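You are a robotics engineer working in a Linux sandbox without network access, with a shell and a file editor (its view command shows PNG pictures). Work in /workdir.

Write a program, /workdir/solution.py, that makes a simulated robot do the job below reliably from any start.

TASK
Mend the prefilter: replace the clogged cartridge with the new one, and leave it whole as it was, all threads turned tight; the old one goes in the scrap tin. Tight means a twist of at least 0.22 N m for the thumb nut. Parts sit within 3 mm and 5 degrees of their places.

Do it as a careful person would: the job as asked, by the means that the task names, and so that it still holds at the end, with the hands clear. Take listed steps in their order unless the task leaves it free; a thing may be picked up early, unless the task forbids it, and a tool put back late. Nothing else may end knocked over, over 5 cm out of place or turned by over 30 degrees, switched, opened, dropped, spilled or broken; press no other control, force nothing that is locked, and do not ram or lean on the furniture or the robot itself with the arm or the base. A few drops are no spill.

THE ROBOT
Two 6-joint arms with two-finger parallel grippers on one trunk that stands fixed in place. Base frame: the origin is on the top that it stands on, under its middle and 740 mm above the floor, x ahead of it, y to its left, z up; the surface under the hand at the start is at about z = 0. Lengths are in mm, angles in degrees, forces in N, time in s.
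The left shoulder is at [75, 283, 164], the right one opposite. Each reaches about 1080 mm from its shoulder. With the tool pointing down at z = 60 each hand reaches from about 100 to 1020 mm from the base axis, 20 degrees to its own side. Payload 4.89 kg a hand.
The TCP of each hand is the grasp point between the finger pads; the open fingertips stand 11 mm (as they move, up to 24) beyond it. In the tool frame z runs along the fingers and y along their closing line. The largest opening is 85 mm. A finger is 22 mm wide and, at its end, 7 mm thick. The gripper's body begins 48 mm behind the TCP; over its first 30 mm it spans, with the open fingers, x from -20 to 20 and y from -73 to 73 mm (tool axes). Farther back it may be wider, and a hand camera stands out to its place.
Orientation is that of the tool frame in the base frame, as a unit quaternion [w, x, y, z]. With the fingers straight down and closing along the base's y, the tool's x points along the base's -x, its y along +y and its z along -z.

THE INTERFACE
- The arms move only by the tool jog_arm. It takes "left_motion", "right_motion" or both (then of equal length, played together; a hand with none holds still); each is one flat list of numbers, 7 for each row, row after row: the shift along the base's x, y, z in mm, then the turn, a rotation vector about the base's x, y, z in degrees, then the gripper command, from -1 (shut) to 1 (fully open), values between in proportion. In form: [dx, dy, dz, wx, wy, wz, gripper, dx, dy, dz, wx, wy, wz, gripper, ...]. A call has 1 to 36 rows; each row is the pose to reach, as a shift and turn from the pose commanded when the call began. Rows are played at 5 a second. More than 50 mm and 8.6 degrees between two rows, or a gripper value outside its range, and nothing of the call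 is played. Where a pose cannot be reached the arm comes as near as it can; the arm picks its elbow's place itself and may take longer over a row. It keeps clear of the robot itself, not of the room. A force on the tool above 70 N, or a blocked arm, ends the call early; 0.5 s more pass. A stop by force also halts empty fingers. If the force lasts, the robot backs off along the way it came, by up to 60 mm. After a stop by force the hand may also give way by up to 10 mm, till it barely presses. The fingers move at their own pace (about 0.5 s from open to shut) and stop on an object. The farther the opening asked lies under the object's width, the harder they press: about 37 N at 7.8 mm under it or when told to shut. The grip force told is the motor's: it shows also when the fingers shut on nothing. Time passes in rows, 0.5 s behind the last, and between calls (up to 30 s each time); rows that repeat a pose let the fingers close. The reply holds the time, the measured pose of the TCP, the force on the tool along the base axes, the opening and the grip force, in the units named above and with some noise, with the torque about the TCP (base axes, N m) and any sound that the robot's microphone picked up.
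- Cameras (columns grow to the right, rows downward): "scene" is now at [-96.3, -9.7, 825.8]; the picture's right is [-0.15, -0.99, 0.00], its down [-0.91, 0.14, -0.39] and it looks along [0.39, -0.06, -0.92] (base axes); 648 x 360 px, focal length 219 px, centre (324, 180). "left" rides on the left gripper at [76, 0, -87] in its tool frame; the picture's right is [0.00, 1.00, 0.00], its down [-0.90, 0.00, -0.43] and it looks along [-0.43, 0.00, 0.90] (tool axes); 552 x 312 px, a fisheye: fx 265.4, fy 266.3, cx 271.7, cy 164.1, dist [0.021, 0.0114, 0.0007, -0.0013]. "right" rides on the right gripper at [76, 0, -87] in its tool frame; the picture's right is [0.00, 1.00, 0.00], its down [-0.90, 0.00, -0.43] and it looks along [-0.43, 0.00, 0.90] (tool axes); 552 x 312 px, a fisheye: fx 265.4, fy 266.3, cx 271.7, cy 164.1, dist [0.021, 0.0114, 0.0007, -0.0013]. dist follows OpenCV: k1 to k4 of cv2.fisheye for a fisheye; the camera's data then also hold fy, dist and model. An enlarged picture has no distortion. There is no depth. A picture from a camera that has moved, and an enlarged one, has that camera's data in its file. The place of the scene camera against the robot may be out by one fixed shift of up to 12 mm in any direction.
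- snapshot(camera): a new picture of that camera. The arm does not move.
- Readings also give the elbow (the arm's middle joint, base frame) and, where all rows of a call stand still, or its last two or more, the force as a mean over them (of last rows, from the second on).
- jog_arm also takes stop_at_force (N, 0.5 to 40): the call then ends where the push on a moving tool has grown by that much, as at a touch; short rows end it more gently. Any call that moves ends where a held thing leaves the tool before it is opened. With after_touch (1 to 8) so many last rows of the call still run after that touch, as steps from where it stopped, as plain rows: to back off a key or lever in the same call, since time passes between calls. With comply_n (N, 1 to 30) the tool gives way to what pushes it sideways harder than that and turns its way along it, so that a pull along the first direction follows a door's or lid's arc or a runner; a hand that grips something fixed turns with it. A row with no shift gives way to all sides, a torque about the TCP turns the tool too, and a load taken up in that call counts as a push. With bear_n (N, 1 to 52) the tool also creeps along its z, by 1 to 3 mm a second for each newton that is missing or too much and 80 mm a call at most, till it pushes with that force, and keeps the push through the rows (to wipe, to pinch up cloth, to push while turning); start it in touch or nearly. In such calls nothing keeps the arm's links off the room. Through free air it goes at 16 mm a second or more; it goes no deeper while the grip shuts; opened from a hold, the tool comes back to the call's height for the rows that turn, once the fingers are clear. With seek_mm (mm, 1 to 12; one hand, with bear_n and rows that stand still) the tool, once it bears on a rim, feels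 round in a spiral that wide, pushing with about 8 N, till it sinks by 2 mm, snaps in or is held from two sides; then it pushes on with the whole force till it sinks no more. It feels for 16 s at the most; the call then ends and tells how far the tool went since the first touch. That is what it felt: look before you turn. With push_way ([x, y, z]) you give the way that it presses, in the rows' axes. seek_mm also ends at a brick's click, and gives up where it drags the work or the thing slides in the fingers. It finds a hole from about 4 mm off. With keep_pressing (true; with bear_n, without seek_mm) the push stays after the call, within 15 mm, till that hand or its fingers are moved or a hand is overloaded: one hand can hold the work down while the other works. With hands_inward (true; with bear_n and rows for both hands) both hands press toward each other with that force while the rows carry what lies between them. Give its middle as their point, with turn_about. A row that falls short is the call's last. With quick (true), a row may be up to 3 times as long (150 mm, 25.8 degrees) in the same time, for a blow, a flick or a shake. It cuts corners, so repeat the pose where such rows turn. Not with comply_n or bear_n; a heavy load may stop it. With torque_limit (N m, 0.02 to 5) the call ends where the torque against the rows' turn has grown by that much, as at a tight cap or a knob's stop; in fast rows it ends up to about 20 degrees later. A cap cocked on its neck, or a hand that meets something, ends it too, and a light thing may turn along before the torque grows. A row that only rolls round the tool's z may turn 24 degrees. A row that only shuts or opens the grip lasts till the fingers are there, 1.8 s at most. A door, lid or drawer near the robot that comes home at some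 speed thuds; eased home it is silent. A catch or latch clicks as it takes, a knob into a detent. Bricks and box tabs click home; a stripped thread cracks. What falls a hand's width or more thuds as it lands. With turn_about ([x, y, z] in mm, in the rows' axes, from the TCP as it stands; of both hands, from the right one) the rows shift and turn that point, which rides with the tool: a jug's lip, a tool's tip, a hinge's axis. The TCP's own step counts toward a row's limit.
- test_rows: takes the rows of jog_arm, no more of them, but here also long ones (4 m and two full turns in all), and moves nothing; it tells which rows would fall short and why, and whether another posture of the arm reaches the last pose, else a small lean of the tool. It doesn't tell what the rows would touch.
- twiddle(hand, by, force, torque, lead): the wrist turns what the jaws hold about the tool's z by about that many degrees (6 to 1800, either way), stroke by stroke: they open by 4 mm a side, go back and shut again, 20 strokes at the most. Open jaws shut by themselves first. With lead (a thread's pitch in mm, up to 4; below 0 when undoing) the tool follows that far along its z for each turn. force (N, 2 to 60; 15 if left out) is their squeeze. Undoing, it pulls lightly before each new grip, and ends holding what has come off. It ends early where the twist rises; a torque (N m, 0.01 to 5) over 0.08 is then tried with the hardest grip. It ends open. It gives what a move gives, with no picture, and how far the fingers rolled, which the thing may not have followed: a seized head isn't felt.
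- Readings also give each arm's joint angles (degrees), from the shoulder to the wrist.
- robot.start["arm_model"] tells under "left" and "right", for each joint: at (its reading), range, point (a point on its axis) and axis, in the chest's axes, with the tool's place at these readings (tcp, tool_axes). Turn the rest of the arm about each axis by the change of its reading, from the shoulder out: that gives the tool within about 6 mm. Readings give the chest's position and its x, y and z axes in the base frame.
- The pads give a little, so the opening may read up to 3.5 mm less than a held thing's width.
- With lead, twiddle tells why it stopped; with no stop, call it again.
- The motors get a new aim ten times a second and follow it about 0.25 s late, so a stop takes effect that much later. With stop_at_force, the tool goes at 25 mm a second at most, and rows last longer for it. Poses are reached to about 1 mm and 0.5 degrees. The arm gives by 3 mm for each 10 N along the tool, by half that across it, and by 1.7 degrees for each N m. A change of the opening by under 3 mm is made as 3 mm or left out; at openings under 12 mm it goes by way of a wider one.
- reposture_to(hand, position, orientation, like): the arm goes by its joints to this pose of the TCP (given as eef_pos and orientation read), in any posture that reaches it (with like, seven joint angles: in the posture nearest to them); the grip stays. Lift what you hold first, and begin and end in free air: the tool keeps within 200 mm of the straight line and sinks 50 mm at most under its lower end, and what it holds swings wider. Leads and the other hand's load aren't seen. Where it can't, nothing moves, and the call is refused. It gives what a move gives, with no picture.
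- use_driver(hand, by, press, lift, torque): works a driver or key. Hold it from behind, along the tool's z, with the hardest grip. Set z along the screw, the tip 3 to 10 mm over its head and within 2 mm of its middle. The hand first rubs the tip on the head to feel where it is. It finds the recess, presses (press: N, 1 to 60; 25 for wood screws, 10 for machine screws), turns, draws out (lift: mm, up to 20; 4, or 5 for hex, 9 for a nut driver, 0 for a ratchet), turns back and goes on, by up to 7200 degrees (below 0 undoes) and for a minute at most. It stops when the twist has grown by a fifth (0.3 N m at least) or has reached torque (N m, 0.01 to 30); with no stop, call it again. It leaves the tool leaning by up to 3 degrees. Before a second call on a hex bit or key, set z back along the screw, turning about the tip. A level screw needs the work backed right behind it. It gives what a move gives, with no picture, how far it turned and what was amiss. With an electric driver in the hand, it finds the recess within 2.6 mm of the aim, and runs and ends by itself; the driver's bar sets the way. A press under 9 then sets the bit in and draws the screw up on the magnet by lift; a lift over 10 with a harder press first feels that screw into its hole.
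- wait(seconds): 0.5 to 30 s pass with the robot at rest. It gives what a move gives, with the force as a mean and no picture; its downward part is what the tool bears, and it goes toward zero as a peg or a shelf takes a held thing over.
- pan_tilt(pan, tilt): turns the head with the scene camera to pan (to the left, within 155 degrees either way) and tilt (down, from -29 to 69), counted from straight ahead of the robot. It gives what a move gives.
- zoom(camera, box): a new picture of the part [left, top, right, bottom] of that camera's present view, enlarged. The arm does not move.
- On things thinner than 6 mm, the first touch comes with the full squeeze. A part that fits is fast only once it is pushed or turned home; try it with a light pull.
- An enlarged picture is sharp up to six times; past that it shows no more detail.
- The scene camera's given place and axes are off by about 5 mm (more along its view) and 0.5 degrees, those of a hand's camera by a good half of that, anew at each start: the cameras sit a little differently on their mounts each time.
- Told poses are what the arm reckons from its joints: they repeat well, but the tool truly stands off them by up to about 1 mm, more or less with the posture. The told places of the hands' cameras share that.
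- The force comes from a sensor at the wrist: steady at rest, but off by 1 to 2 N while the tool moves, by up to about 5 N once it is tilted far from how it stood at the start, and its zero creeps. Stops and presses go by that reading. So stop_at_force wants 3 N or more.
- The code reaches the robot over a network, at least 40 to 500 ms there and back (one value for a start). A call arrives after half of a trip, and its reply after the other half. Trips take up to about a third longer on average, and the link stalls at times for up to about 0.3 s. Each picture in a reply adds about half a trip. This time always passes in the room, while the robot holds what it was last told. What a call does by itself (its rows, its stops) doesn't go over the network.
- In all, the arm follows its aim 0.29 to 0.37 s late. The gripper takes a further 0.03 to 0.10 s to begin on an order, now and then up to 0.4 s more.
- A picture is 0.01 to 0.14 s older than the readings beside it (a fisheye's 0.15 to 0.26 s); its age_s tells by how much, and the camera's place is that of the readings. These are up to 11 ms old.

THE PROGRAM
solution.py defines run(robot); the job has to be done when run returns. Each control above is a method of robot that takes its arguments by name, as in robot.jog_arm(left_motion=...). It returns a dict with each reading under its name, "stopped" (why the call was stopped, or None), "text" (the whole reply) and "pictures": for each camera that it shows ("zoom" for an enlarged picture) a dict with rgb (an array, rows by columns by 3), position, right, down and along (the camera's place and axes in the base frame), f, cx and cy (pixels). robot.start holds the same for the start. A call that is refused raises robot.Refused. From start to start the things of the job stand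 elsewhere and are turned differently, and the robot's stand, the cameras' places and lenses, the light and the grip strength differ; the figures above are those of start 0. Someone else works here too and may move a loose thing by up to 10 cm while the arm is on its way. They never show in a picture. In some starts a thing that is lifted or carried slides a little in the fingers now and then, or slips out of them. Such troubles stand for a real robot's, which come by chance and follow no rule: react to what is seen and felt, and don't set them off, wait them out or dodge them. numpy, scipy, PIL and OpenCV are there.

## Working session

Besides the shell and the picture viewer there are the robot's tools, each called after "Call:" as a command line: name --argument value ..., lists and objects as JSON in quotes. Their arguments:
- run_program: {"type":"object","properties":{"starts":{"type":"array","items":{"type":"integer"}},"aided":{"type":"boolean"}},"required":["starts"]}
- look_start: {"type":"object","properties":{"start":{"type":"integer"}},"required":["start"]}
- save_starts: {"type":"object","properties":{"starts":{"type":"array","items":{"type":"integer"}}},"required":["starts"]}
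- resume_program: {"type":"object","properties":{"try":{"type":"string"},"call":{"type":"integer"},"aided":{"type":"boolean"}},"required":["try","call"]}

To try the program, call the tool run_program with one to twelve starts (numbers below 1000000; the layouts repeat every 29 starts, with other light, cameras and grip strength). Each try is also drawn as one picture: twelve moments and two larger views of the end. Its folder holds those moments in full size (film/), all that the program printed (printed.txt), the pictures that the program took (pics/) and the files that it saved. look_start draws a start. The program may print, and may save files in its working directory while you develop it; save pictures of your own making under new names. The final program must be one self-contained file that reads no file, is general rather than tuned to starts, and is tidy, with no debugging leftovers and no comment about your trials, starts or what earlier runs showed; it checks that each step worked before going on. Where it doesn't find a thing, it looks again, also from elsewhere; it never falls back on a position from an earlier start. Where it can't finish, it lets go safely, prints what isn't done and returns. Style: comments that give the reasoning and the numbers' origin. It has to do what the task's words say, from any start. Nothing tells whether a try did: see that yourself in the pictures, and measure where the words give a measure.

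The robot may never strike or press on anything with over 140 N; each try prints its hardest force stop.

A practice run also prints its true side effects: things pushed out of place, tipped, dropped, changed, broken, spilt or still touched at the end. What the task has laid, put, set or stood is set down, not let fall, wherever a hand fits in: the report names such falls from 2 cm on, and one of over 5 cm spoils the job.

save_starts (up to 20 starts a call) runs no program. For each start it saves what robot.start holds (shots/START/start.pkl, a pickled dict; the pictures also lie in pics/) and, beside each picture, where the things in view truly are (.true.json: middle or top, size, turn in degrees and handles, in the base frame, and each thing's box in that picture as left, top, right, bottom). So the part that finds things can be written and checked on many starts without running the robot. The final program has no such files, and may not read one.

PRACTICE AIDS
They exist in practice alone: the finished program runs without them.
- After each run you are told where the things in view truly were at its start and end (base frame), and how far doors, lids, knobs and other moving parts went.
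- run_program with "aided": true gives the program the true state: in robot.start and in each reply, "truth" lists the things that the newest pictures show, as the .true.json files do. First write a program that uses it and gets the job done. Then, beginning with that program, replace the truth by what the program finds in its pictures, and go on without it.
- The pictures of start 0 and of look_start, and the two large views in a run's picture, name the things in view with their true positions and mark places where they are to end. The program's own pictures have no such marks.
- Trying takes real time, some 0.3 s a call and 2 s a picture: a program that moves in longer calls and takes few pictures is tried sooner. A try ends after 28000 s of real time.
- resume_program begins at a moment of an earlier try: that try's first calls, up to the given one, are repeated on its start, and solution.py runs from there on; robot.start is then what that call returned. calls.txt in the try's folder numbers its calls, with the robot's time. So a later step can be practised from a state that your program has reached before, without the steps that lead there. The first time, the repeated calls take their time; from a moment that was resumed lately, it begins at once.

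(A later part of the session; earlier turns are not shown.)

Call:
run_program --starts '[2,6,14,19,25,28,40,41,44,50,61,75]' --aided true

```text
start 2: the program ran to its end; ended at 501 s after 260 calls; force stops 0; side effects: none; picture: runs/019_start2/film.png
truly, at the start (base frame, mm): new cartridge middle [196.0, -38.0, 48.0], turned 65.0 degrees; sealing disc middle [340.0, 70.0, 130.0], turned -90.0 degrees; filter housing middle [340.0, 70.0, 94.0], turned -90.0 degrees; thumb nut middle [340.0, 70.0, 173.0], turned -90.0 degrees; clogged cartridge middle [340.0, 70.0, 74.0], turned -90.0 degrees; scrap top [255.0, -231.0, 4.0], turned -119.0 degrees; leaflet middle [647.0, 119.0, 133.0], turned -101.0 degrees
truly, at the end (base frame, mm): new cartridge middle [340.0, 70.0, 74.0], turned 65.0 degrees; sealing disc middle [341.0, 70.0, 130.0], turned -90.0 degrees; filter housing middle [340.0, 70.0, 94.0], turned -90.0 degrees; thumb nut middle [340.0, 70.0, 173.0], turned -34.0 degrees; clogged cartridge middle [256.0, -230.0, 52.0], turned -90.0 degrees; scrap top [255.0, -231.0, 4.0], turned -119.0 degrees; leaflet middle [647.0, 119.0, 133.0], turned -101.0 degrees; scrap tin middle [255.0, -231.0, 18.0], turned -119.0 degrees

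start 6: the program ran to its end; ended at 484 s after 260 calls; force stops 0; side effects: none; picture: runs/019_start6/film.png
truly, at the start (base frame, mm): new cartridge middle [411.0, -17.0, 48.0], turned 58.0 degrees; filter housing middle [290.0, 70.0, 94.0], turned -90.0 degrees; thumb nut middle [290.0, 70.0, 173.0], turned -90.0 degrees; clogged cartridge middle [290.0, 70.0, 74.0], turned -90.0 degrees; scrap top [185.0, -200.0, 4.0], turned -122.0 degrees; leaflet middle [607.0, 55.0, 133.0], turned -83.0 degrees
truly, at the end (base frame, mm): new cartridge middle [290.0, 70.0, 74.0], turned 58.0 degrees; sealing disc middle [291.0, 70.0, 130.0], turned -90.0 degrees; filter housing middle [290.0, 71.0, 94.0], turned -90.0 degrees; thumb nut middle [290.0, 70.0, 173.0], turned -33.0 degrees; clogged cartridge middle [184.0, -199.0, 52.0], turned -91.0 degrees; scrap top [185.0, -200.0, 4.0], turned -122.0 degrees; leaflet middle [607.0, 55.0, 133.0], turned -83.0 degrees; scrap tin middle [185.0, -200.0, 18.0], turned -122.0 degrees

start 14: the program ran to its end; ended at 543 s after 271 calls; force stops 0; side effects: none; picture: runs/019_start14/film.png
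truly, at the start (base frame, mm): new cartridge middle [402.0, -134.0, 48.0], turned -44.0 degrees; sealing disc middle [340.0, 20.0, 130.0], turned -90.0 degrees; filter housing middle [340.0, 20.0, 94.0], turned -90.0 degrees; thumb nut middle [340.0, 20.0, 173.0], turned -90.0 degrees; clogged cartridge middle [340.0, 20.0, 74.0], turned -90.0 degrees; scrap top [224.0, -313.0, 4.0], turned -61.0 degrees; leaflet middle [591.0, -23.0, 133.0], turned -96.0 degrees
truly, at the end (base frame, mm): new cartridge middle [340.0, 20.0, 74.0], turned -44.0 degrees; sealing disc middle [341.0, 20.0, 130.0], turned -90.0 degrees; filter housing middle [341.0, 20.0, 94.0], turned -90.0 degrees; thumb nut middle [340.0, 20.0, 173.0], turned -122.0 degrees; clogged cartridge middle [223.0, -313.0, 52.0], turned 45.0 degrees; scrap top [224.0, -313.0, 4.0], turned -61.0 degrees; leaflet middle [591.0, -23.0, 133.0], turned -96.0 degrees; scrap tin middle [224.0, -313.0, 18.0], turned -61.0 degrees

start 19: the program ran to its end; ended at 473 s after 260 calls; force stops 0; side effects: none; picture: runs/019_start19/film.png
truly, at the start (base frame, mm): new cartridge middle [448.0, 181.0, 48.0], turned -123.0 degrees; sealing disc middle [340.0, 120.0, 130.0], turned -90.0 degrees; filter housing middle [340.0, 120.0, 94.0], turned -90.0 degrees; thumb nut middle [340.0, 120.0, 173.0], turned -90.0 degrees; clogged cartridge middle [340.0, 120.0, 74.0], turned -90.0 degrees; scrap top [319.0, -145.0, 4.0], turned -100.0 degrees; leaflet middle [671.0, 64.0, 133.0], turned -88.0 degrees
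truly, at the end (base frame, mm): new cartridge middle [340.0, 120.0, 74.0], turned -123.0 degrees; sealing disc middle [340.0, 120.0, 130.0], turned -90.0 degrees; filter housing middle [340.0, 120.0, 94.0], turned -90.0 degrees; thumb nut middle [340.0, 120.0, 173.0], turned -33.0 degrees; clogged cartridge middle [319.0, -145.0, 52.0], turned -90.0 degrees; scrap top [319.0, -145.0, 4.0], turned -100.0 degrees; scrap tin middle [319.0, -145.0, 18.0], turned -100.0 degrees; leaflet middle [671.0, 64.0, 133.0], turned -88.0 degrees

start 25: the program crashed; ended at 8 s after 5 calls; force stops 0; side effects: none; picture: runs/019_start25/film.png
truly, at the start (base frame, mm): new cartridge middle [333.0, -173.0, 48.0], turned -127.0 degrees; sealing disc middle [340.0, 20.0, 130.0], turned -90.0 degrees; filter housing middle [340.0, 20.0, 94.0], turned -90.0 degrees; thumb nut middle [340.0, 20.0, 173.0], turned -90.0 degrees; clogged cartridge middle [340.0, 20.0, 74.0], turned -90.0 degrees; scrap top [131.0, -165.0, 4.0], turned -2.0 degrees
truly, at the end (base frame, mm): new cartridge middle [333.0, -173.0, 48.0], turned -127.0 degrees; sealing disc middle [340.0, 20.0, 130.0], turned -90.0 degrees; filter housing middle [340.0, 20.0, 94.0], turned -90.0 degrees; thumb nut middle [340.0, 20.0, 173.0], turned -90.0 degrees; clogged cartridge middle [340.0, 20.0, 74.0], turned -90.0 degrees; scrap top [131.0, -165.0, 4.0], turned -2.0 degrees
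Traceback (most recent call last):
  File "solution.py", line 159, in run
    lf=KNOWN['leaflet']; a=np.radians(lf['yaw']+90); nrm=np.array([np.cos(a),np.sin(a),0])
       ~~~~~^^^^^^^^^^^
KeyError: 'leaflet'

start 28: the program ran to its end; ended at 494 s after 260 calls; force stops 0; side effects: rf clogged was dropped, not set down; picture: runs/019_start28/film.png
truly, at the start (base frame, mm): new cartridge middle [244.0, -18.0, 48.0], turned 43.0 degrees; sealing disc middle [290.0, 120.0, 130.0], turned -90.0 degrees; filter housing middle [290.0, 120.0, 94.0], turned -90.0 degrees; thumb nut middle [290.0, 120.0, 173.0], turned -90.0 degrees; clogged cartridge middle [290.0, 120.0, 74.0], turned -90.0 degrees; scrap top [158.0, -191.0, 4.0], turned -108.0 degrees; leaflet middle [498.0, 235.0, 133.0], turned -72.0 degrees
truly, at the end (base frame, mm): new cartridge middle [290.0, 120.0, 74.0], turned 42.0 degrees; sealing disc middle [290.0, 120.0, 130.0], turned -90.0 degrees; filter housing middle [290.0, 120.0, 94.0], turned -90.0 degrees; thumb nut middle [290.0, 120.0, 173.0], turned -33.0 degrees; clogged cartridge middle [171.0, -28.0, 24.0], turned -70.0 degrees; scrap top [158.0, -191.0, 4.0], turned -108.0 degrees; leaflet middle [498.0, 235.0, 133.0], turned -72.0 degrees; scrap tin middle [158.0, -191.0, 18.0], turned -108.0 degrees

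start 40: the program ran to its end; ended at 475 s after 261 calls; force stops 0; side effects: none; picture: runs/019_start40/film.png
truly, at the start (base frame, mm): new cartridge middle [174.0, -99.0, 48.0], turned 50.0 degrees; sealing disc middle [240.0, 70.0, 130.0], turned -90.0 degrees; filter housing middle [240.0, 70.0, 94.0], turned -90.0 degrees; thumb nut middle [240.0, 70.0, 173.0], turned -90.0 degrees; clogged cartridge middle [240.0, 70.0, 74.0], turned -90.0 degrees; scrap top [298.0, -221.0, 4.0], turned -88.0 degrees; leaflet middle [533.0, 148.0, 133.0], turned -89.0 degrees
truly, at the end (base frame, mm): new cartridge middle [240.0, 70.0, 74.0], turned 50.0 degrees; sealing disc middle [240.0, 70.0, 130.0], turned -90.0 degrees; filter housing middle [240.0, 70.0, 94.0], turned -90.0 degrees; thumb nut middle [240.0, 70.0, 173.0], turned -31.0 degrees; clogged cartridge middle [298.0, -221.0, 52.0], turned -90.0 degrees; scrap top [298.0, -221.0, 4.0], turned -88.0 degrees; leaflet middle [533.0, 148.0, 133.0], turned -89.0 degrees; scrap tin middle [298.0, -221.0, 18.0], turned -88.0 degrees

start 41: the program ran to its end; ended at 481 s after 265 calls; force stops 0; side effects: none; picture: runs/019_start41/film.png
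truly, at the start (base frame, mm): new cartridge middle [369.0, -86.0, 48.0], turned 123.0 degrees; sealing disc middle [340.0, 20.0, 130.0], turned -90.0 degrees; filter housing middle [340.0, 20.0, 94.0], turned -90.0 degrees; thumb nut middle [340.0, 20.0, 173.0], turned -90.0 degrees; clogged cartridge middle [340.0, 20.0, 74.0], turned -90.0 degrees; scrap top [201.0, -130.0, 4.0], turned 50.0 degrees; leaflet middle [567.0, 77.0, 133.0], turned -78.0 degrees
truly, at the end (base frame, mm): new cartridge middle [340.0, 20.0, 74.0], turned 123.0 degrees; sealing disc middle [340.0, 19.0, 130.0], turned -90.0 degrees; filter housing middle [340.0, 20.0, 94.0], turned -90.0 degrees; thumb nut middle [340.0, 20.0, 173.0], turned 51.0 degrees; clogged cartridge middle [201.0, -130.0, 52.0], turned -90.0 degrees; scrap top [201.0, -130.0, 4.0], turned 50.0 degrees; leaflet middle [567.0, 77.0, 133.0], turned -78.0 degrees; scrap tin middle [201.0, -130.0, 18.0], turned 50.0 degrees

start 44: the program ran to its end; ended at 518 s after 260 calls; force stops 0; side effects: none; picture: runs/019_start44/film.png
truly, at the start (base frame, mm): new cartridge middle [399.0, -120.0, 48.0], turned -16.0 degrees; sealing disc middle [340.0, 20.0, 130.0], turned -90.0 degrees; filter housing middle [340.0, 20.0, 94.0], turned -90.0 degrees; thumb nut middle [340.0, 20.0, 173.0], turned -90.0 degrees; clogged cartridge middle [340.0, 20.0, 74.0], turned -90.0 degrees; scrap top [368.0, -309.0, 4.0], turned -56.0 degrees; leaflet middle [636.0, -39.0, 133.0], turned -79.0 degrees; scrap tin middle [368.0, -309.0, 18.0], turned -56.0 degrees
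truly, at the end (base frame, mm): new cartridge middle [341.0, 20.0, 74.0], turned -16.0 degrees; sealing disc middle [341.0, 20.0, 130.0], turned -90.0 degrees; filter housing middle [340.0, 20.0, 94.0], turned -90.0 degrees; thumb nut middle [340.0, 20.0, 173.0], turned -33.0 degrees; clogged cartridge middle [368.0, -309.0, 52.0], turned -90.0 degrees; scrap top [368.0, -309.0, 4.0], turned -56.0 degrees; leaflet middle [636.0, -39.0, 133.0], turned -79.0 degrees; scrap tin middle [368.0, -309.0, 18.0], turned -56.0 degrees

start 50: the program ran to its end; ended at 526 s after 260 calls; force stops 0; side effects: none; picture: runs/019_start50/film.png
truly, at the start (base frame, mm): new cartridge middle [161.0, 101.0, 48.0], turned -24.0 degrees; sealing disc middle [290.0, 120.0, 130.0], turned -90.0 degrees; filter housing middle [290.0, 120.0, 94.0], turned -90.0 degrees; thumb nut middle [290.0, 120.0, 173.0], turned -90.0 degrees; clogged cartridge middle [290.0, 120.0, 74.0], turned -90.0 degrees; scrap top [346.0, -226.0, 4.0], turned -60.0 degrees; leaflet middle [594.0, 266.0, 133.0], turned -84.0 degrees
truly, at the end (base frame, mm): new cartridge middle [290.0, 120.0, 74.0], turned -24.0 degrees; sealing disc middle [291.0, 120.0, 130.0], turned -90.0 degrees; filter housing middle [290.0, 120.0, 94.0], turned -90.0 degrees; thumb nut middle [290.0, 120.0, 173.0], turned -33.0 degrees; clogged cartridge middle [346.0, -226.0, 52.0], turned -90.0 degrees; scrap top [346.0, -226.0, 4.0], turned -60.0 degrees; leaflet middle [594.0, 266.0, 133.0], turned -84.0 degrees; scrap tin middle [346.0, -226.0, 18.0], turned -60.0 degrees

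start 61: the program ran to its end; ended at 574 s after 260 calls; force stops 0; side effects: none; picture: runs/019_start61/film.png
truly, at the start (base frame, mm): new cartridge middle [428.0, 30.0, 48.0], turned 137.0 degrees; sealing disc middle [340.0, 120.0, 130.0], turned -90.0 degrees; filter housing middle [340.0, 120.0, 94.0], turned -90.0 degrees; thumb nut middle [340.0, 120.0, 173.0], turned -90.0 degrees; clogged cartridge middle [340.0, 120.0, 74.0], turned -90.0 degrees; scrap top [395.0, -123.0, 4.0], turned -146.0 degrees; leaflet middle [656.0, 159.0, 133.0], turned -96.0 degrees
truly, at the end (base frame, mm): new cartridge middle [340.0, 120.0, 74.0], turned 137.0 degrees; sealing disc middle [340.0, 120.0, 130.0], turned -90.0 degrees; filter housing middle [340.0, 119.0, 94.0], turned -90.0 degrees; thumb nut middle [340.0, 120.0, 173.0], turned -33.0 degrees; clogged cartridge middle [395.0, -123.0, 52.0], turned -90.0 degrees; scrap top [395.0, -123.0, 4.0], turned -146.0 degrees; scrap tin middle [395.0, -123.0, 18.0], turned -146.0 degrees; leaflet middle [656.0, 159.0, 133.0], turned -96.0 degrees

start 75: the program ran to its end; ended at 488 s after 260 calls; force stops 0; side effects: none; picture: runs/019_start75/film.png
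truly, at the start (base frame, mm): new cartridge middle [149.0, -56.0, 48.0], turned -118.0 degrees; sealing disc middle [290.0, 70.0, 130.0], turned -90.0 degrees; filter housing middle [290.0, 70.0, 94.0], turned -90.0 degrees; thumb nut middle [290.0, 70.0, 173.0], turned -90.0 degrees; clogged cartridge middle [290.0, 70.0, 74.0], turned -90.0 degrees; scrap top [236.0, -251.0, 4.0], turned -88.0 degrees; leaflet middle [511.0, -28.0, 133.0], turned -88.0 degrees
truly, at the end (base frame, mm): new cartridge middle [290.0, 70.0, 74.0], turned -118.0 degrees; sealing disc middle [291.0, 70.0, 130.0], turned -90.0 degrees; filter housing middle [289.0, 70.0, 94.0], turned -90.0 degrees; thumb nut middle [290.0, 70.0, 173.0], turned -42.0 degrees; clogged cartridge middle [236.0, -250.0, 52.0], turned -90.0 degrees; scrap top [236.0, -251.0, 4.0], turned -88.0 degrees; leaflet middle [511.0, -28.0, 133.0], turned -88.0 degrees; scrap tin middle [236.0, -251.0, 18.0], turned -88.0 degrees
```

```bash
cd /workdir; for d in runs/019_*; do echo "== $d"; grep -E "INHAND|MOVED|SHORT|TEXT|STOP|final|Trace|Error|tin yaw" $d/log.txt | grep -v "torque grew" | grep -v "MOVED thumb nut.*179.0" | cut -c1-200 | head -9; done
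```

```text
== runs/019_start14
tin yaw 135
418.4 INHAND thumb nut (array([-0.27,  0.7 , 17.1 ]), 0) -> [-1.57 -0.27 18.6 ] 0 at [341.5  19.6 196.6] w 37.6
final -24.0
== runs/019_start19
tin yaw 0
final -22.0
== runs/019_start2
tin yaw 0
final -26.0
== runs/019_start25
== runs/019_start28
tin yaw 0
253.3 TEXT ['the right forearm leant on something, up to 83 N']
253.3 STOP stopped in row 8 (right hand): the arm was blocked (forearm on something outside); the commanded pose is now the measured one
255.4 TEXT ['the right forearm leant on something, up to 67 N']
255.4 STOP stopped in row 3 (right hand): the arm was blocked (forearm on something outside); the commanded pose is now the measured one
256.9 TEXT ['the right forearm leant on something, up to 49 N']
256.9 STOP stopped in row 3 (right hand): the arm was blocked; the commanded pose is now the measured one
258.4 TEXT ['the right forearm leant on something, up to 70 N']
258.4 STOP stopped in row 5 (right hand): the arm was blocked (forearm on something outside); the commanded pose is now the measured one
== runs/019_start40
tin yaw 0
final -20.0
== runs/019_start41
165.1 INHAND thumb nut (array([-0.06, -0.26, 17.5 ]), 0) -> [-1.6  -1.04 18.2 ] 0 at [200.4  60.   29.2] w 37.5
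tin yaw 0
363.0 INHAND thumb nut (array([ 1.07, -0.83, 17.4 ]), 0) -> [ 0.93 -0.34 17.3 ] 2 at [339.5  20.8 198.3] w 37.5
366.6 INHAND thumb nut (array([ 0.93, -0.34, 17.3 ]), 2) -> [ 1.7   0.09 17.2 ] 4 at [339.3  20.1 197.2] w 37.5
369.3 MOVED thumb nut [342.0, 20.0, 185.0] -> [340.  20. 179.] 72.0 0 tcp [340.2  20.  202.2]
final -22.0
== runs/019_start44
tin yaw 0
final -22.0
== runs/019_start50
tin yaw 0
final -24.0
== runs/019_start6
tin yaw 0
249.7 TEXT ['the right forearm leant on something, up to 115 N']
249.7 STOP stopped in row 11 (right hand): the arm was blocked; the commanded pose is now the measured one
250.9 TEXT ['the right forearm leant on something, up to 45 N']
250.9 STOP stopped in row 2 (right hand): the arm was blocked; the commanded pose is now the measured one
253.3 TEXT ['the right forearm leant on something, up to 27 N']
259.6 TEXT ['the right forearm leant on something, up to 4 N']
final -22.0
== runs/019_start61
tin yaw 0
final -22.0
== runs/019_start75
tin yaw 0
final -30.0
```

```bash
cd /workdir && ls -la . dev runs | head -120 && nproc && free -g
```

```text
.:
total 56
drwxr-xr-x  7 agent agent  4096 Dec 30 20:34 .
drwxr-xr-x 22 root  root   4096 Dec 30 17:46 ..
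drwxr-xr-x  2 agent agent  4096 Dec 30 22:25 dev
-rw-r--r--  1 agent agent   767 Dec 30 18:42 mont.py
drwxr-xr-x  2 agent agent  4096 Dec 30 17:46 pics
drwxr-xr-x 42 agent agent  4096 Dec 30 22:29 runs
drwxr-xr-x 42 agent agent  4096 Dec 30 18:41 shots
-rw-r--r--  1 agent agent   642 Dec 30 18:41 showtruth.py
-rw-r--r--  1 agent agent 12668 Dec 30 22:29 solution.py
drwxr-xr-x  3 agent agent  4096 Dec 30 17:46 start0

dev:
total 84
drwxr-xr-x 2 agent agent 4096 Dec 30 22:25 .
drwxr-xr-x 7 agent agent 4096 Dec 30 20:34 ..
-rw-r--r-- 1 agent agent 9094 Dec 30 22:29 base.py
-rw-r--r-- 1 agent agent  405 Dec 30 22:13 data.py
-rw-r--r-- 1 agent agent 1066 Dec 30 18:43 e1.py
-rw-r--r-- 1 agent agent  524 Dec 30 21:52 e10.py
-rw-r--r-- 1 agent agent  850 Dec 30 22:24 e11.py
-rw-r--r-- 1 agent agent 1012 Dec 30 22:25 e12.py
-rw-r--r-- 1 agent agent  664 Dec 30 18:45 e2.py
-rw-r--r-- 1 agent agent 1553 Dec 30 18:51 e3.py
-rw-r--r-- 1 agent agent 2419 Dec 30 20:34 e4.py
-rw-r--r-- 1 agent agent 2632 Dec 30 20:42 e5.py
-rw-r--r-- 1 agent agent 2125 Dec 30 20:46 e6.py
-rw-r--r-- 1 agent agent  468 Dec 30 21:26 e7.py
-rw-r--r-- 1 agent agent  233 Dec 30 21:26 e8.py
-rw-r--r-- 1 agent agent  667 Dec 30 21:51 e9.py
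-rw-r--r-- 1 agent agent 1069 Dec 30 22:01 h6.py
-rw-r--r-- 1 agent agent 3474 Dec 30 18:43 lib0.py
-rw-r--r-- 1 agent agent  100 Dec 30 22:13 quiet.py

runs:
total 168
drwxr-xr-x 42 agent agent 4096 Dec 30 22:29 .
drwxr-xr-x  7 agent agent 4096 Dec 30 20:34 ..
drwxr-xr-x  4 agent agent 4096 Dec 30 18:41 003_start0
drwxr-xr-x  4 agent agent 4096 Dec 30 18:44 004_start0
drwxr-xr-x  4 agent agent 4096 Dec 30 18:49 005_start0
drwxr-xr-x  4 agent agent 4096 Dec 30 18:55 006_start0
drwxr-xr-x  4 agent agent 4096 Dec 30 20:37 007_start0
drwxr-xr-x  4 agent agent 4096 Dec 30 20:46 008_start0
drwxr-xr-x  3 agent agent 4096 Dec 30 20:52 009_start0
drwxr-xr-x  3 agent agent 4096 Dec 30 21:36 010_start0
drwxr-xr-x  3 agent agent 4096 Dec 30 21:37 011_start0
drwxr-xr-x  3 agent agent 4096 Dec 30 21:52 012_start0
drwxr-xr-x  4 agent agent 4096 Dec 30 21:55 013_start0
drwxr-xr-x  3 agent agent 4096 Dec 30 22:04 014_start0
drwxr-xr-x  4 agent agent 4096 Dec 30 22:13 015_start1
drwxr-xr-x  4 agent agent 4096 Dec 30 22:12 015_start9
drwxr-xr-x  4 agent agent 4096 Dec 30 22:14 016_start14
drwxr-xr-x  4 agent agent 4096 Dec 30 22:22 016_start15
drwxr-xr-x  4 agent agent 4096 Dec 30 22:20 016_start16
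drwxr-xr-x  4 agent agent 4096 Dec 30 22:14 016_start19
drwxr-xr-x  4 agent agent 4096 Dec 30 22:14 016_start2
drwxr-xr-x  4 agent agent 4096 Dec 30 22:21 016_start21
drwxr-xr-x  4 agent agent 4096 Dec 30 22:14 016_start25
drwxr-xr-x  4 agent agent 4096 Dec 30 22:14 016_start28
drwxr-xr-x  4 agent agent 4096 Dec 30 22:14 016_start40
drwxr-xr-x  4 agent agent 4096 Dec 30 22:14 016_start41
drwxr-xr-x  4 agent agent 4096 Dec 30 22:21 016_start5
drwxr-xr-x  4 agent agent 4096 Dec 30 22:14 016_start6
drwxr-xr-x  4 agent agent 4096 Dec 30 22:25 017_start15
drwxr-xr-x  4 agent agent 4096 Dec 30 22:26 018_start0
drwxr-xr-x  4 agent agent 4096 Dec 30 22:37 019_start14
drwxr-xr-x  4 agent agent 4096 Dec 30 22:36 019_start19
drwxr-xr-x  4 agent agent 4096 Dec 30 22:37 019_start2
drwxr-xr-x  4 agent agent 4096 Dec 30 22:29 019_start25
drwxr-xr-x  4 agent agent 4096 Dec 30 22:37 019_start28
drwxr-xr-x  4 agent agent 4096 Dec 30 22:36 019_start40
drwxr-xr-x  4 agent agent 4096 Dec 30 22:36 019_start41
drwxr-xr-x  4 agent agent 4096 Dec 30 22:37 019_start44
drwxr-xr-x  4 agent agent 4096 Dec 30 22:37 019_start50
drwxr-xr-x  4 agent agent 4096 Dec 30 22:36 019_start6
drwxr-xr-x  4 agent agent 4096 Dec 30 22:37 019_start61
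drwxr-xr-x  4 agent agent 4096 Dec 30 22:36 019_start75
2
               total        used        free      shared  buff/cache   available
Mem:               3           0           3           0           0           3
Swap:              0           0           0
```

```bash
cd /workdir && cat dev/lib0.py dev/quiet.py dev/data.py dev/base.py
```

```text
import numpy as np, cv2, json, pickle
from scipy.spatial.transform import Rotation as Rot
np.set_printoptions(precision=2, suppress=True, linewidth=200)
DOWN = Rot.from_matrix([[-1,0,0],[0,1,0],[0,0,-1]])
def yawed(d): return Rot.from_euler('z',d,degrees=True)*DOWN
def grip_for(w): return float(np.clip(w/42.5-1,-1,1))
class Bot:
    def __init__(s,robot):
        s.r=robot; s.last=robot.start
        s.cmd={h:s.pose(h) for h in('left','right')}
        s.g={h:(1.0 if s.last[h+'_grip_width']>84 else -1.0 if s.last[h+'_grasp_force']>10 else grip_for(s.last[h+'_grip_width'])) for h in('left','right')}
    def pose(s,h):
        w,x,y,z=s.last[h+'_orientation']
        return np.array(s.last[h+'_eef_pos'],float),Rot.from_quat([x,y,z,w])
    def sync(s,h): s.cmd[h]=s.pose(h)
    def show(s,h,tag=''):
        L=s.last
        print(f"[{L['t']:.1f}] {tag} {h} p={L[h+'_eef_pos']} rv={(s.pose(h)[1]*DOWN.inv()).as_rotvec(degrees=True)} cmd={s.cmd[h][0]} F={L.get(h+'_mean force',L[h+'_force'])} T={L[h+'_ft_torque']} w={L[h+'_grip_width']} gf={L[h+'_grasp_force']} stop={L['stopped']}")
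        for l in L['text'].split('\n'):
            if not l.startswith(('t:','left','right','chest','head pan')): print('      >',l)
    def rows(s,h,poses,grips,**kw):
        p0,r0=s.cmd[h]; m=[]
        for (p,r),g in zip(poses,grips):
            m+=list(map(float,p-p0))+list(map(float,(r*r0.inv()).as_rotvec(degrees=True)))+[float(g)]
        s.last=s.r.jog_arm(**{h+'_motion':m},**kw)
        s.g[h]=grips[-1]
        if s.last['stopped'] or 'bear_n' in kw or 'comply_n' in kw: s.sync(h)
        else: s.cmd[h]=poses[-1]
        return s.last
    def move(s,h,p=None,r=None,g=None,v=150,w=40,hold=1,**kw):
        p0,r0=s.cmd[h]
        p=p0 if p is None else np.array(p,float); r=r0 if r is None else r
        g=s.g[h] if g is None else g
        rv=(r*r0.inv()).as_rotvec(degrees=True)
        n=max(1,int(np.ceil(max(np.linalg.norm(p-p0)/(v/5),np.linalg.norm(rv)/(w/5)))))
        P=[(p0+(p-p0)*k/n,Rot.from_rotvec(rv*k/n,degrees=True)*r0) for k in range(1,n+1)]
        P+=[P[-1]]*hold
        for i in range(0,len(P),20):
            c=P[i:i+20]
            s.rows(h,c,[g]*len(c),**kw)
            if s.last['stopped']: break
        return s.last
    def grip(s,h,g,n=5):
        return s.rows(h,[s.cmd[h]]*n,[g]*n)
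    def call(s,h,name,**kw):
        s.last=getattr(s.r,name)(**kw); s.sync(h); return s.last
    def snap(s,c): return s.r.snapshot(camera=c)['pictures'][c]
    def zoom_at(s,c,P,half,pic=None):
        pic=pic or s.snap(c)
        u,v=project(pic,np.array(P,float))
        d=np.linalg.norm(np.array(P)-pic['position']); k=half/d*pic['f']
        H,W=pic['rgb'].shape[:2]
        box=[max(0,u-k),max(0,v-k),min(W,u+k),min(H,v+k)]
        try: return s.r.zoom(camera=c,box=[int(round(b)) for b in box])['pictures']['zoom']
        except s.r.Refused as e: print('zoom refused',box,e)
def project(pic,P):
    d=np.asarray(P,float)-pic['position']
    x,y,z=d@pic['right'],d@pic['down'],d@pic['along']
    if pic.get('model')=='fisheye':
        r=np.hypot(x,y)+1e-9; t=np.arctan2(r,z); k=pic['dist']
        td=t*(1+k[0]*t**2+k[1]*t**4+k[2]*t**6+k[3]*t**8)
        return np.stack([pic['f']*td*x/r+pic['cx'],pic['fy']*td*y/r+pic['cy']],-1)
    return np.stack([pic['f']*x/z+pic['cx'],pic['f']*y/z+pic['cy']],-1)
def truth(r,name):
    t=r.get('truth')
    if isinstance(t,dict): t=t.get('things',t)
    for x in t:
        if x['name']==name: return x
import builtins
_log=open('log.txt','w')
def print(*a,**k): builtins.print(*a,file=_log,flush=True)
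import pickle,glob,cv2,numpy as np
def load(f):
    d=pickle.load(open(f,'rb')); p=d['pic']
    p['rgb']=cv2.imdecode(np.frombuffer(p.pop('png'),np.uint8),1); d['file']=f
    return d
def loadall(pat): return [load(f) for f in sorted(glob.glob(pat))]
def bgr(d,txt=None):
    im=d['pic']['rgb'][:,:,::-1].copy(); cv2.putText(im,txt or d['file'].split('/')[-1][2:-4],(5,22),0,0.8,(0,255,255),2); return im
KNOWN={}; HELD={}
H='left'
REST={'left':[480,400,430],'right':[480,-260,430]}
PARTS={'thumb nut':(22,6,52),'filter housing':(136,10,56),'sealing disc':(18,12,44),'clogged cartridge':(95,7,68),'new cartridge':(95,7,68)}
class B(Bot):
    def rows(s,h,poses,grips,**kw):
        r=Bot.rows(s,h,poses,grips,**kw); s.watch(); return r
    def watch(s):
        L=s.last
        ex=[l for l in L['text'].split('\n') if not l.startswith(('t:','left','right','chest','head pan','stop','hardest'))]
        ex+=[l for l in L['text'].split('\n') if 'out of reach' in l]
        if ex: print(L['t'],'TEXT',ex)
        if L['stopped'] and 'as much as was asked' not in L['stopped']: print(L['t'],'STOP',L['stopped'])
        for t in L['truth']:
            n=t['name']
            if 'centre' not in t: t=dict(t,centre=t['top'],tilt=0)
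            c=np.array(t['centre'])
            if n in HELD:
                p,r=s.pose(H); o=r.inv().apply(c-p)
                if HELD[n] is None: HELD[n]=(o,t['tilt'])
                elif np.linalg.norm(o-HELD[n][0])>1.8 or abs(t['tilt']-HELD[n][1])>1.5:
                    print(L['t'],'INHAND',n,HELD[n],'->',o,t['tilt'],'at',p,'w',L[H+'_grip_width']); HELD[n]=(o,t['tilt'])
            elif n in KNOWN and np.linalg.norm(c-KNOWN[n]['centre'])>2.5:
                print(L['t'],'MOVED',n,KNOWN[n]['centre'],'->',c,t['yaw'],t['tilt'],'tcp',s.pose(H)[0])
            KNOWN[n]=t
    def keep(s,tag,pic):
        if pic is None: return
        s.k=getattr(s,'k',0)+1
        pic=dict(pic); pic['png']=cv2.imencode('.png',pic.pop('rgb'))[1].tobytes()
        pickle.dump(dict(tag=tag,pic=pic,truth=dict(KNOWN),hand=H,pos=s.last[H+'_eef_pos'],quat=s.last[H+'_orientation'],w=s.last[H+'_grip_width']),open(f'd_{s.k:03d}_{tag.replace(" ","_")}.pkl','wb'))
    def zoom_tool(s,P,half):
        p,r=s.pose(H); M=r.as_matrix()
        pic=dict(position=p+M@[76,0,-87],right=M@[0,1,0],down=M@[-.902,0,-.432],along=M@[-.432,0,.902],f=265.4,fy=266.3,cx=271.7,cy=164.1,dist=[0.021,0.0114,0.0007,-0.0013],model='fisheye',rgb=np.zeros((312,552)))
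        return s.zoom_at(H,P,half,pic)
def xy(n): return np.array(KNOWN[n]['centre'][:2]+[0.])
def Z(z): return np.array([0,0,z])
def up(b,z): p=b.cmd[H][0].copy(); p[2]=z; return b.move(H,p)
def over(b,P,z,g=None):
    up(b,max(z,b.cmd[H][0][2])); b.move(H,P+Z(b.cmd[H][0][2]),yawed(0),g=g); b.move(H,P+Z(z),hold=3)
    e=np.linalg.norm(b.pose(H)[0]-P-Z(z))
    if e>3: print('SHORT',P,b.pose(H)[0]); b.sync(H)
def fetch(b,n,foot=0):
    h,lift,op=PARTS[n]; top=foot+h
    P=xy(n); over(b,P,max(top+130,215),grip_for(op))
    if foot==0: b.keep('far '+n,b.snap(H))
    for k in range(3):
        P=xy(n); b.move(H,P+Z(b.cmd[H][0][2])); b.move(H,P+Z(top+45),hold=3)
        b.keep('near '+n,b.zoom_tool(P+Z(top),50))
        if np.linalg.norm(xy(n)-P)<2: break
        up(b,215)
    b.move(H,P+Z(top+lift),v=60,hold=2); b.grip(H,-1,4); HELD[n]=None; b.watch()
    b.keep('gripped '+n,b.zoom_tool(b.pose(H)[0]-Z(lift+10),45))
    return h+lift
def held(b,n): b.keep('held '+n,b.zoom_tool(b.pose(H)[0]-Z(PARTS[n][1]+10),45))
def put(b,n,P,foot,off):
    b.move(H,P+Z(b.cmd[H][0][2])); held(b,n); b.move(H,P+Z(foot+off+15),hold=1)
    b.move(H,P+Z(foot+off-6),v=15,stop_at_force=4); print(b.last['t'],'put',n,b.pose(H)[0]-P-Z(foot+off))
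    assert b.last['stopped']
    HELD.clear(); b.grip(H,grip_for(PARTS[n][2]),3)
def insert(b,n,F,foot,off,release=True):
    b.move(H,F+Z(b.cmd[H][0][2]),hold=2); held(b,n)
    p,r=b.pose(H); o=xy(n)-p; o[2]=0
    A=F-(o if np.linalg.norm(o)>1.6 else 0)
    for k in range(5):
        b.move(H,A+Z(b.cmd[H][0][2]),hold=0); b.move(H,A+Z(foot+off-10),v=25,stop_at_force=8)
        dz=b.pose(H)[0][2]-foot-off
        print(b.last['t'],'insert',n,b.pose(H)[0]-F-Z(foot+off),b.last['left_force'],KNOWN[n]['centre'],KNOWN[n]['tilt'])
        if KNOWN[n]['foot_top_z'][0]<foot+1.5: break
        o=xy(n)-F; A=A-o*0.7
    if release: HELD.clear(); b.grip(H,grip_for(PARTS[n][2]),3)
def spin(b,y0,y1,dz=0,step=20,hold=0,**kw):
    n=max(1,int(np.ceil(abs(y1-y0)/step))); p,r0=b.cmd[H]; m=[]
    for k in list(range(1,n+1))+[n]*hold: m+=[0,0,dz*k/n,0,0,(y1-y0)*k/n,b.g[H]]
    b.last=b.r.jog_arm(left_motion=m,**kw)
    if b.last['stopped'] or 'bear_n' in kw: b.sync(H)
    else: b.cmd[H]=(p+Z(dz),Rot.from_euler('z',y1-y0,degrees=True)*r0)
    b.watch()
def run(robot):
    global H
    b=B(robot); b.watch()
    b.move('right',REST['right']); b.move(H,REST['left'])
    b.last=robot.pan_tilt(pan=-5,tilt=64); b.watch()
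    sc=b.snap('scene'); b.keep('scene',sc)
    uv=project(sc,np.array([[x,y,z] for x in(80,600) for y in (-420,380) for z in (0,)],float))
    box=[max(0,uv[:,0].min()),max(0,uv[:,1].min()),min(648,uv[:,0].max()),min(360,uv[:,1].max())]
    b.keep('scenezoom',robot.zoom(camera='scene',box=[int(v) for v in box])['pictures']['zoom'])
    F=xy('filter housing'); print({k:(v['centre'],v['yaw']) for k,v in KNOWN.items()})
    lf=KNOWN['leaflet']; a=np.radians(lf['yaw']+90); nrm=np.array([np.cos(a),np.sin(a),0])
    spots=[]
    for k in range(3):
        best=None
        for x in range(150,420,10):
            for y in range(-100,400,10):
                P=np.array([x,y,0.])
                d=min([np.linalg.norm(P-F)-20,np.linalg.norm(P-xy('new cartridge')),np.linalg.norm(P-xy('scrap'))-60,(xy('leaflet')-P)@nrm-96+50,np.linalg.norm(P-[60,420,0])-130,np.linalg.norm(P)-70]+[np.linalg.norm(P-q) for q in spots])
                sc=min(d,125)-0.05*np.linalg.norm(P-F)
                if best is None or sc>best[0]: best=(sc,P,d)
        spots.append(best[1]); print('spot',best)
    H='right'; over(b,F,330); b.keep('calib wide',b.snap(H))
    for z,y in ((330,0),(330,-90),(230,-90),(230,0),(230,90),(230,0)):
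        b.move(H,F+Z(z),yawed(y),hold=3); b.keep('calib',b.zoom_tool(F+Z(165),55))
    up(b,430); b.move(H,REST[H]); H='left'
    over(b,F,330); b.keep('calib wide',b.snap(H))
    j0=b.last['left_joint angles'][-1]
    for z,y in ((330,0),(330,-120),(230,-120),(230,0),(230,100)):
        b.move(H,F+Z(z),yawed(y),hold=3); b.keep('calib',b.zoom_tool(F+Z(165),55))
    lo,hi=-140-j0,140-j0
    spin(b,100,lo); z=190
    for k in range(12):
        b.move(H,F+Z(z),yawed(lo),g=grip_for(50),v=60); b.grip(H,-1,3)
        spin(b,lo,hi,dz=280/360); z+=280/360
        b.move(H,b.cmd[H][0]+Z(8),v=15,stop_at_force=5,hold=0)
        if not b.last['stopped']: break
        b.cmd[H]=(F+Z(z),yawed(hi)); b.sync(H); b.grip(H,grip_for(50),2); spin(b,hi,lo,step=24)
    print(b.last['t'],'nut off after',k+1,KNOWN['thumb nut']['centre']); HELD['thumb nut']=None; b.watch()
    up(b,215); spin(b,hi,0,step=12); put(b,'thumb nut',spots[0],0,28)
    o=fetch(b,'filter housing',26); b.move(H,F+Z(190+o),v=80); put(b,'filter housing',spots[1],0,o)
    o=fetch(b,'sealing disc',121); b.move(H,F+Z(190+o),v=80); put(b,'sealing disc',spots[2],0,o)
    up(b,430); b.move(H,REST[H]); H='right'
    o=fetch(b,'clogged cartridge',26); b.move(H,F+Z(190+o),v=80); S=xy('scrap')
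    for yaw in (0,-45,45,-90,90,-135,135):
        m=[]
        for P in (S+Z(190+o),S+Z(o)): m+=[*map(float,P-b.cmd[H][0]),0,0,yaw,-1]
        if 'every row is in reach' in robot.test_rows(right_motion=m): break
    print('tin yaw',yaw); b.move(H,S+Z(190+o),yawed(yaw),hold=2); b.keep('tin held',b.snap(H))
    put(b,'clogged cartridge',xy('scrap'),4,o)
    up(b,260); b.keep('tin after',b.snap(H)); up(b,430); b.move(H,REST[H],yawed(0)); H='left'
    b.keep('scenemid',robot.zoom(camera='scene',box=[int(v) for v in box])['pictures']['zoom'])
    o=fetch(b,'new cartridge'); up(b,190+o); insert(b,'new cartridge',F,26,o); up(b,230); b.keep('seated new cartridge',b.zoom_tool(F+Z(121),50))
    o=fetch(b,'sealing disc'); up(b,190+o); insert(b,'sealing disc',F,121,o); up(b,230); b.keep('seated sealing disc',b.zoom_tool(F+Z(130),50))
    o=fetch(b,'filter housing'); up(b,190+o); insert(b,'filter housing',F,26,o); up(b,230); b.keep('seated filter housing',b.zoom_tool(F+Z(155),50))
    o=fetch(b,'thumb nut'); up(b,190+o); b.move(H,F+Z(190+o)); spin(b,0,hi,step=12); b.move(H,F+Z(208),hold=2); held(b,'thumb nut')
    b.move(H,F+Z(185),v=10,stop_at_force=5); print('nut touch',b.pose(H)[0]-F,KNOWN['thumb nut']['centre'])
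    spin(b,hi,lo,bear_n=5,torque_limit=0.15); z=b.pose(H)[0][2]
    b.move(H,b.cmd[H][0]+Z(8),v=15,stop_at_force=8,hold=0); print('engaged',bool(b.last['stopped']),z); HELD.clear()
    for k in range(10):
        b.grip(H,grip_for(50),2); y=(b.cmd[H][1]*DOWN.inv()).as_euler('ZYX',degrees=True)[0]; y=(y+j0+180)%360-180-j0; spin(b,y,hi,step=24)
        b.move(H,F+Z(z),yawed(hi),v=60); b.grip(H,-1,3)
        spin(b,hi,lo,dz=-280/360,step=12,torque_limit=0.14); z-=280/360
        if b.last['stopped']: break
    y0=KNOWN['thumb nut']['yaw']; print('seat after',k+1,KNOWN['thumb nut'])
    spin(b,0,-32,step=3,torque_limit=0.5); print('trip .5',KNOWN['thumb nut']['yaw']-y0)
    spin(b,0,-12,step=3); print('final',KNOWN['thumb nut']['yaw']-y0)
    b.grip(H,grip_for(56),2); up(b,260); b.keep('final',b.zoom_tool(F+Z(165),55))
    print({k:(v['centre'],v['tilt']) for k,v in KNOWN.items()})
```

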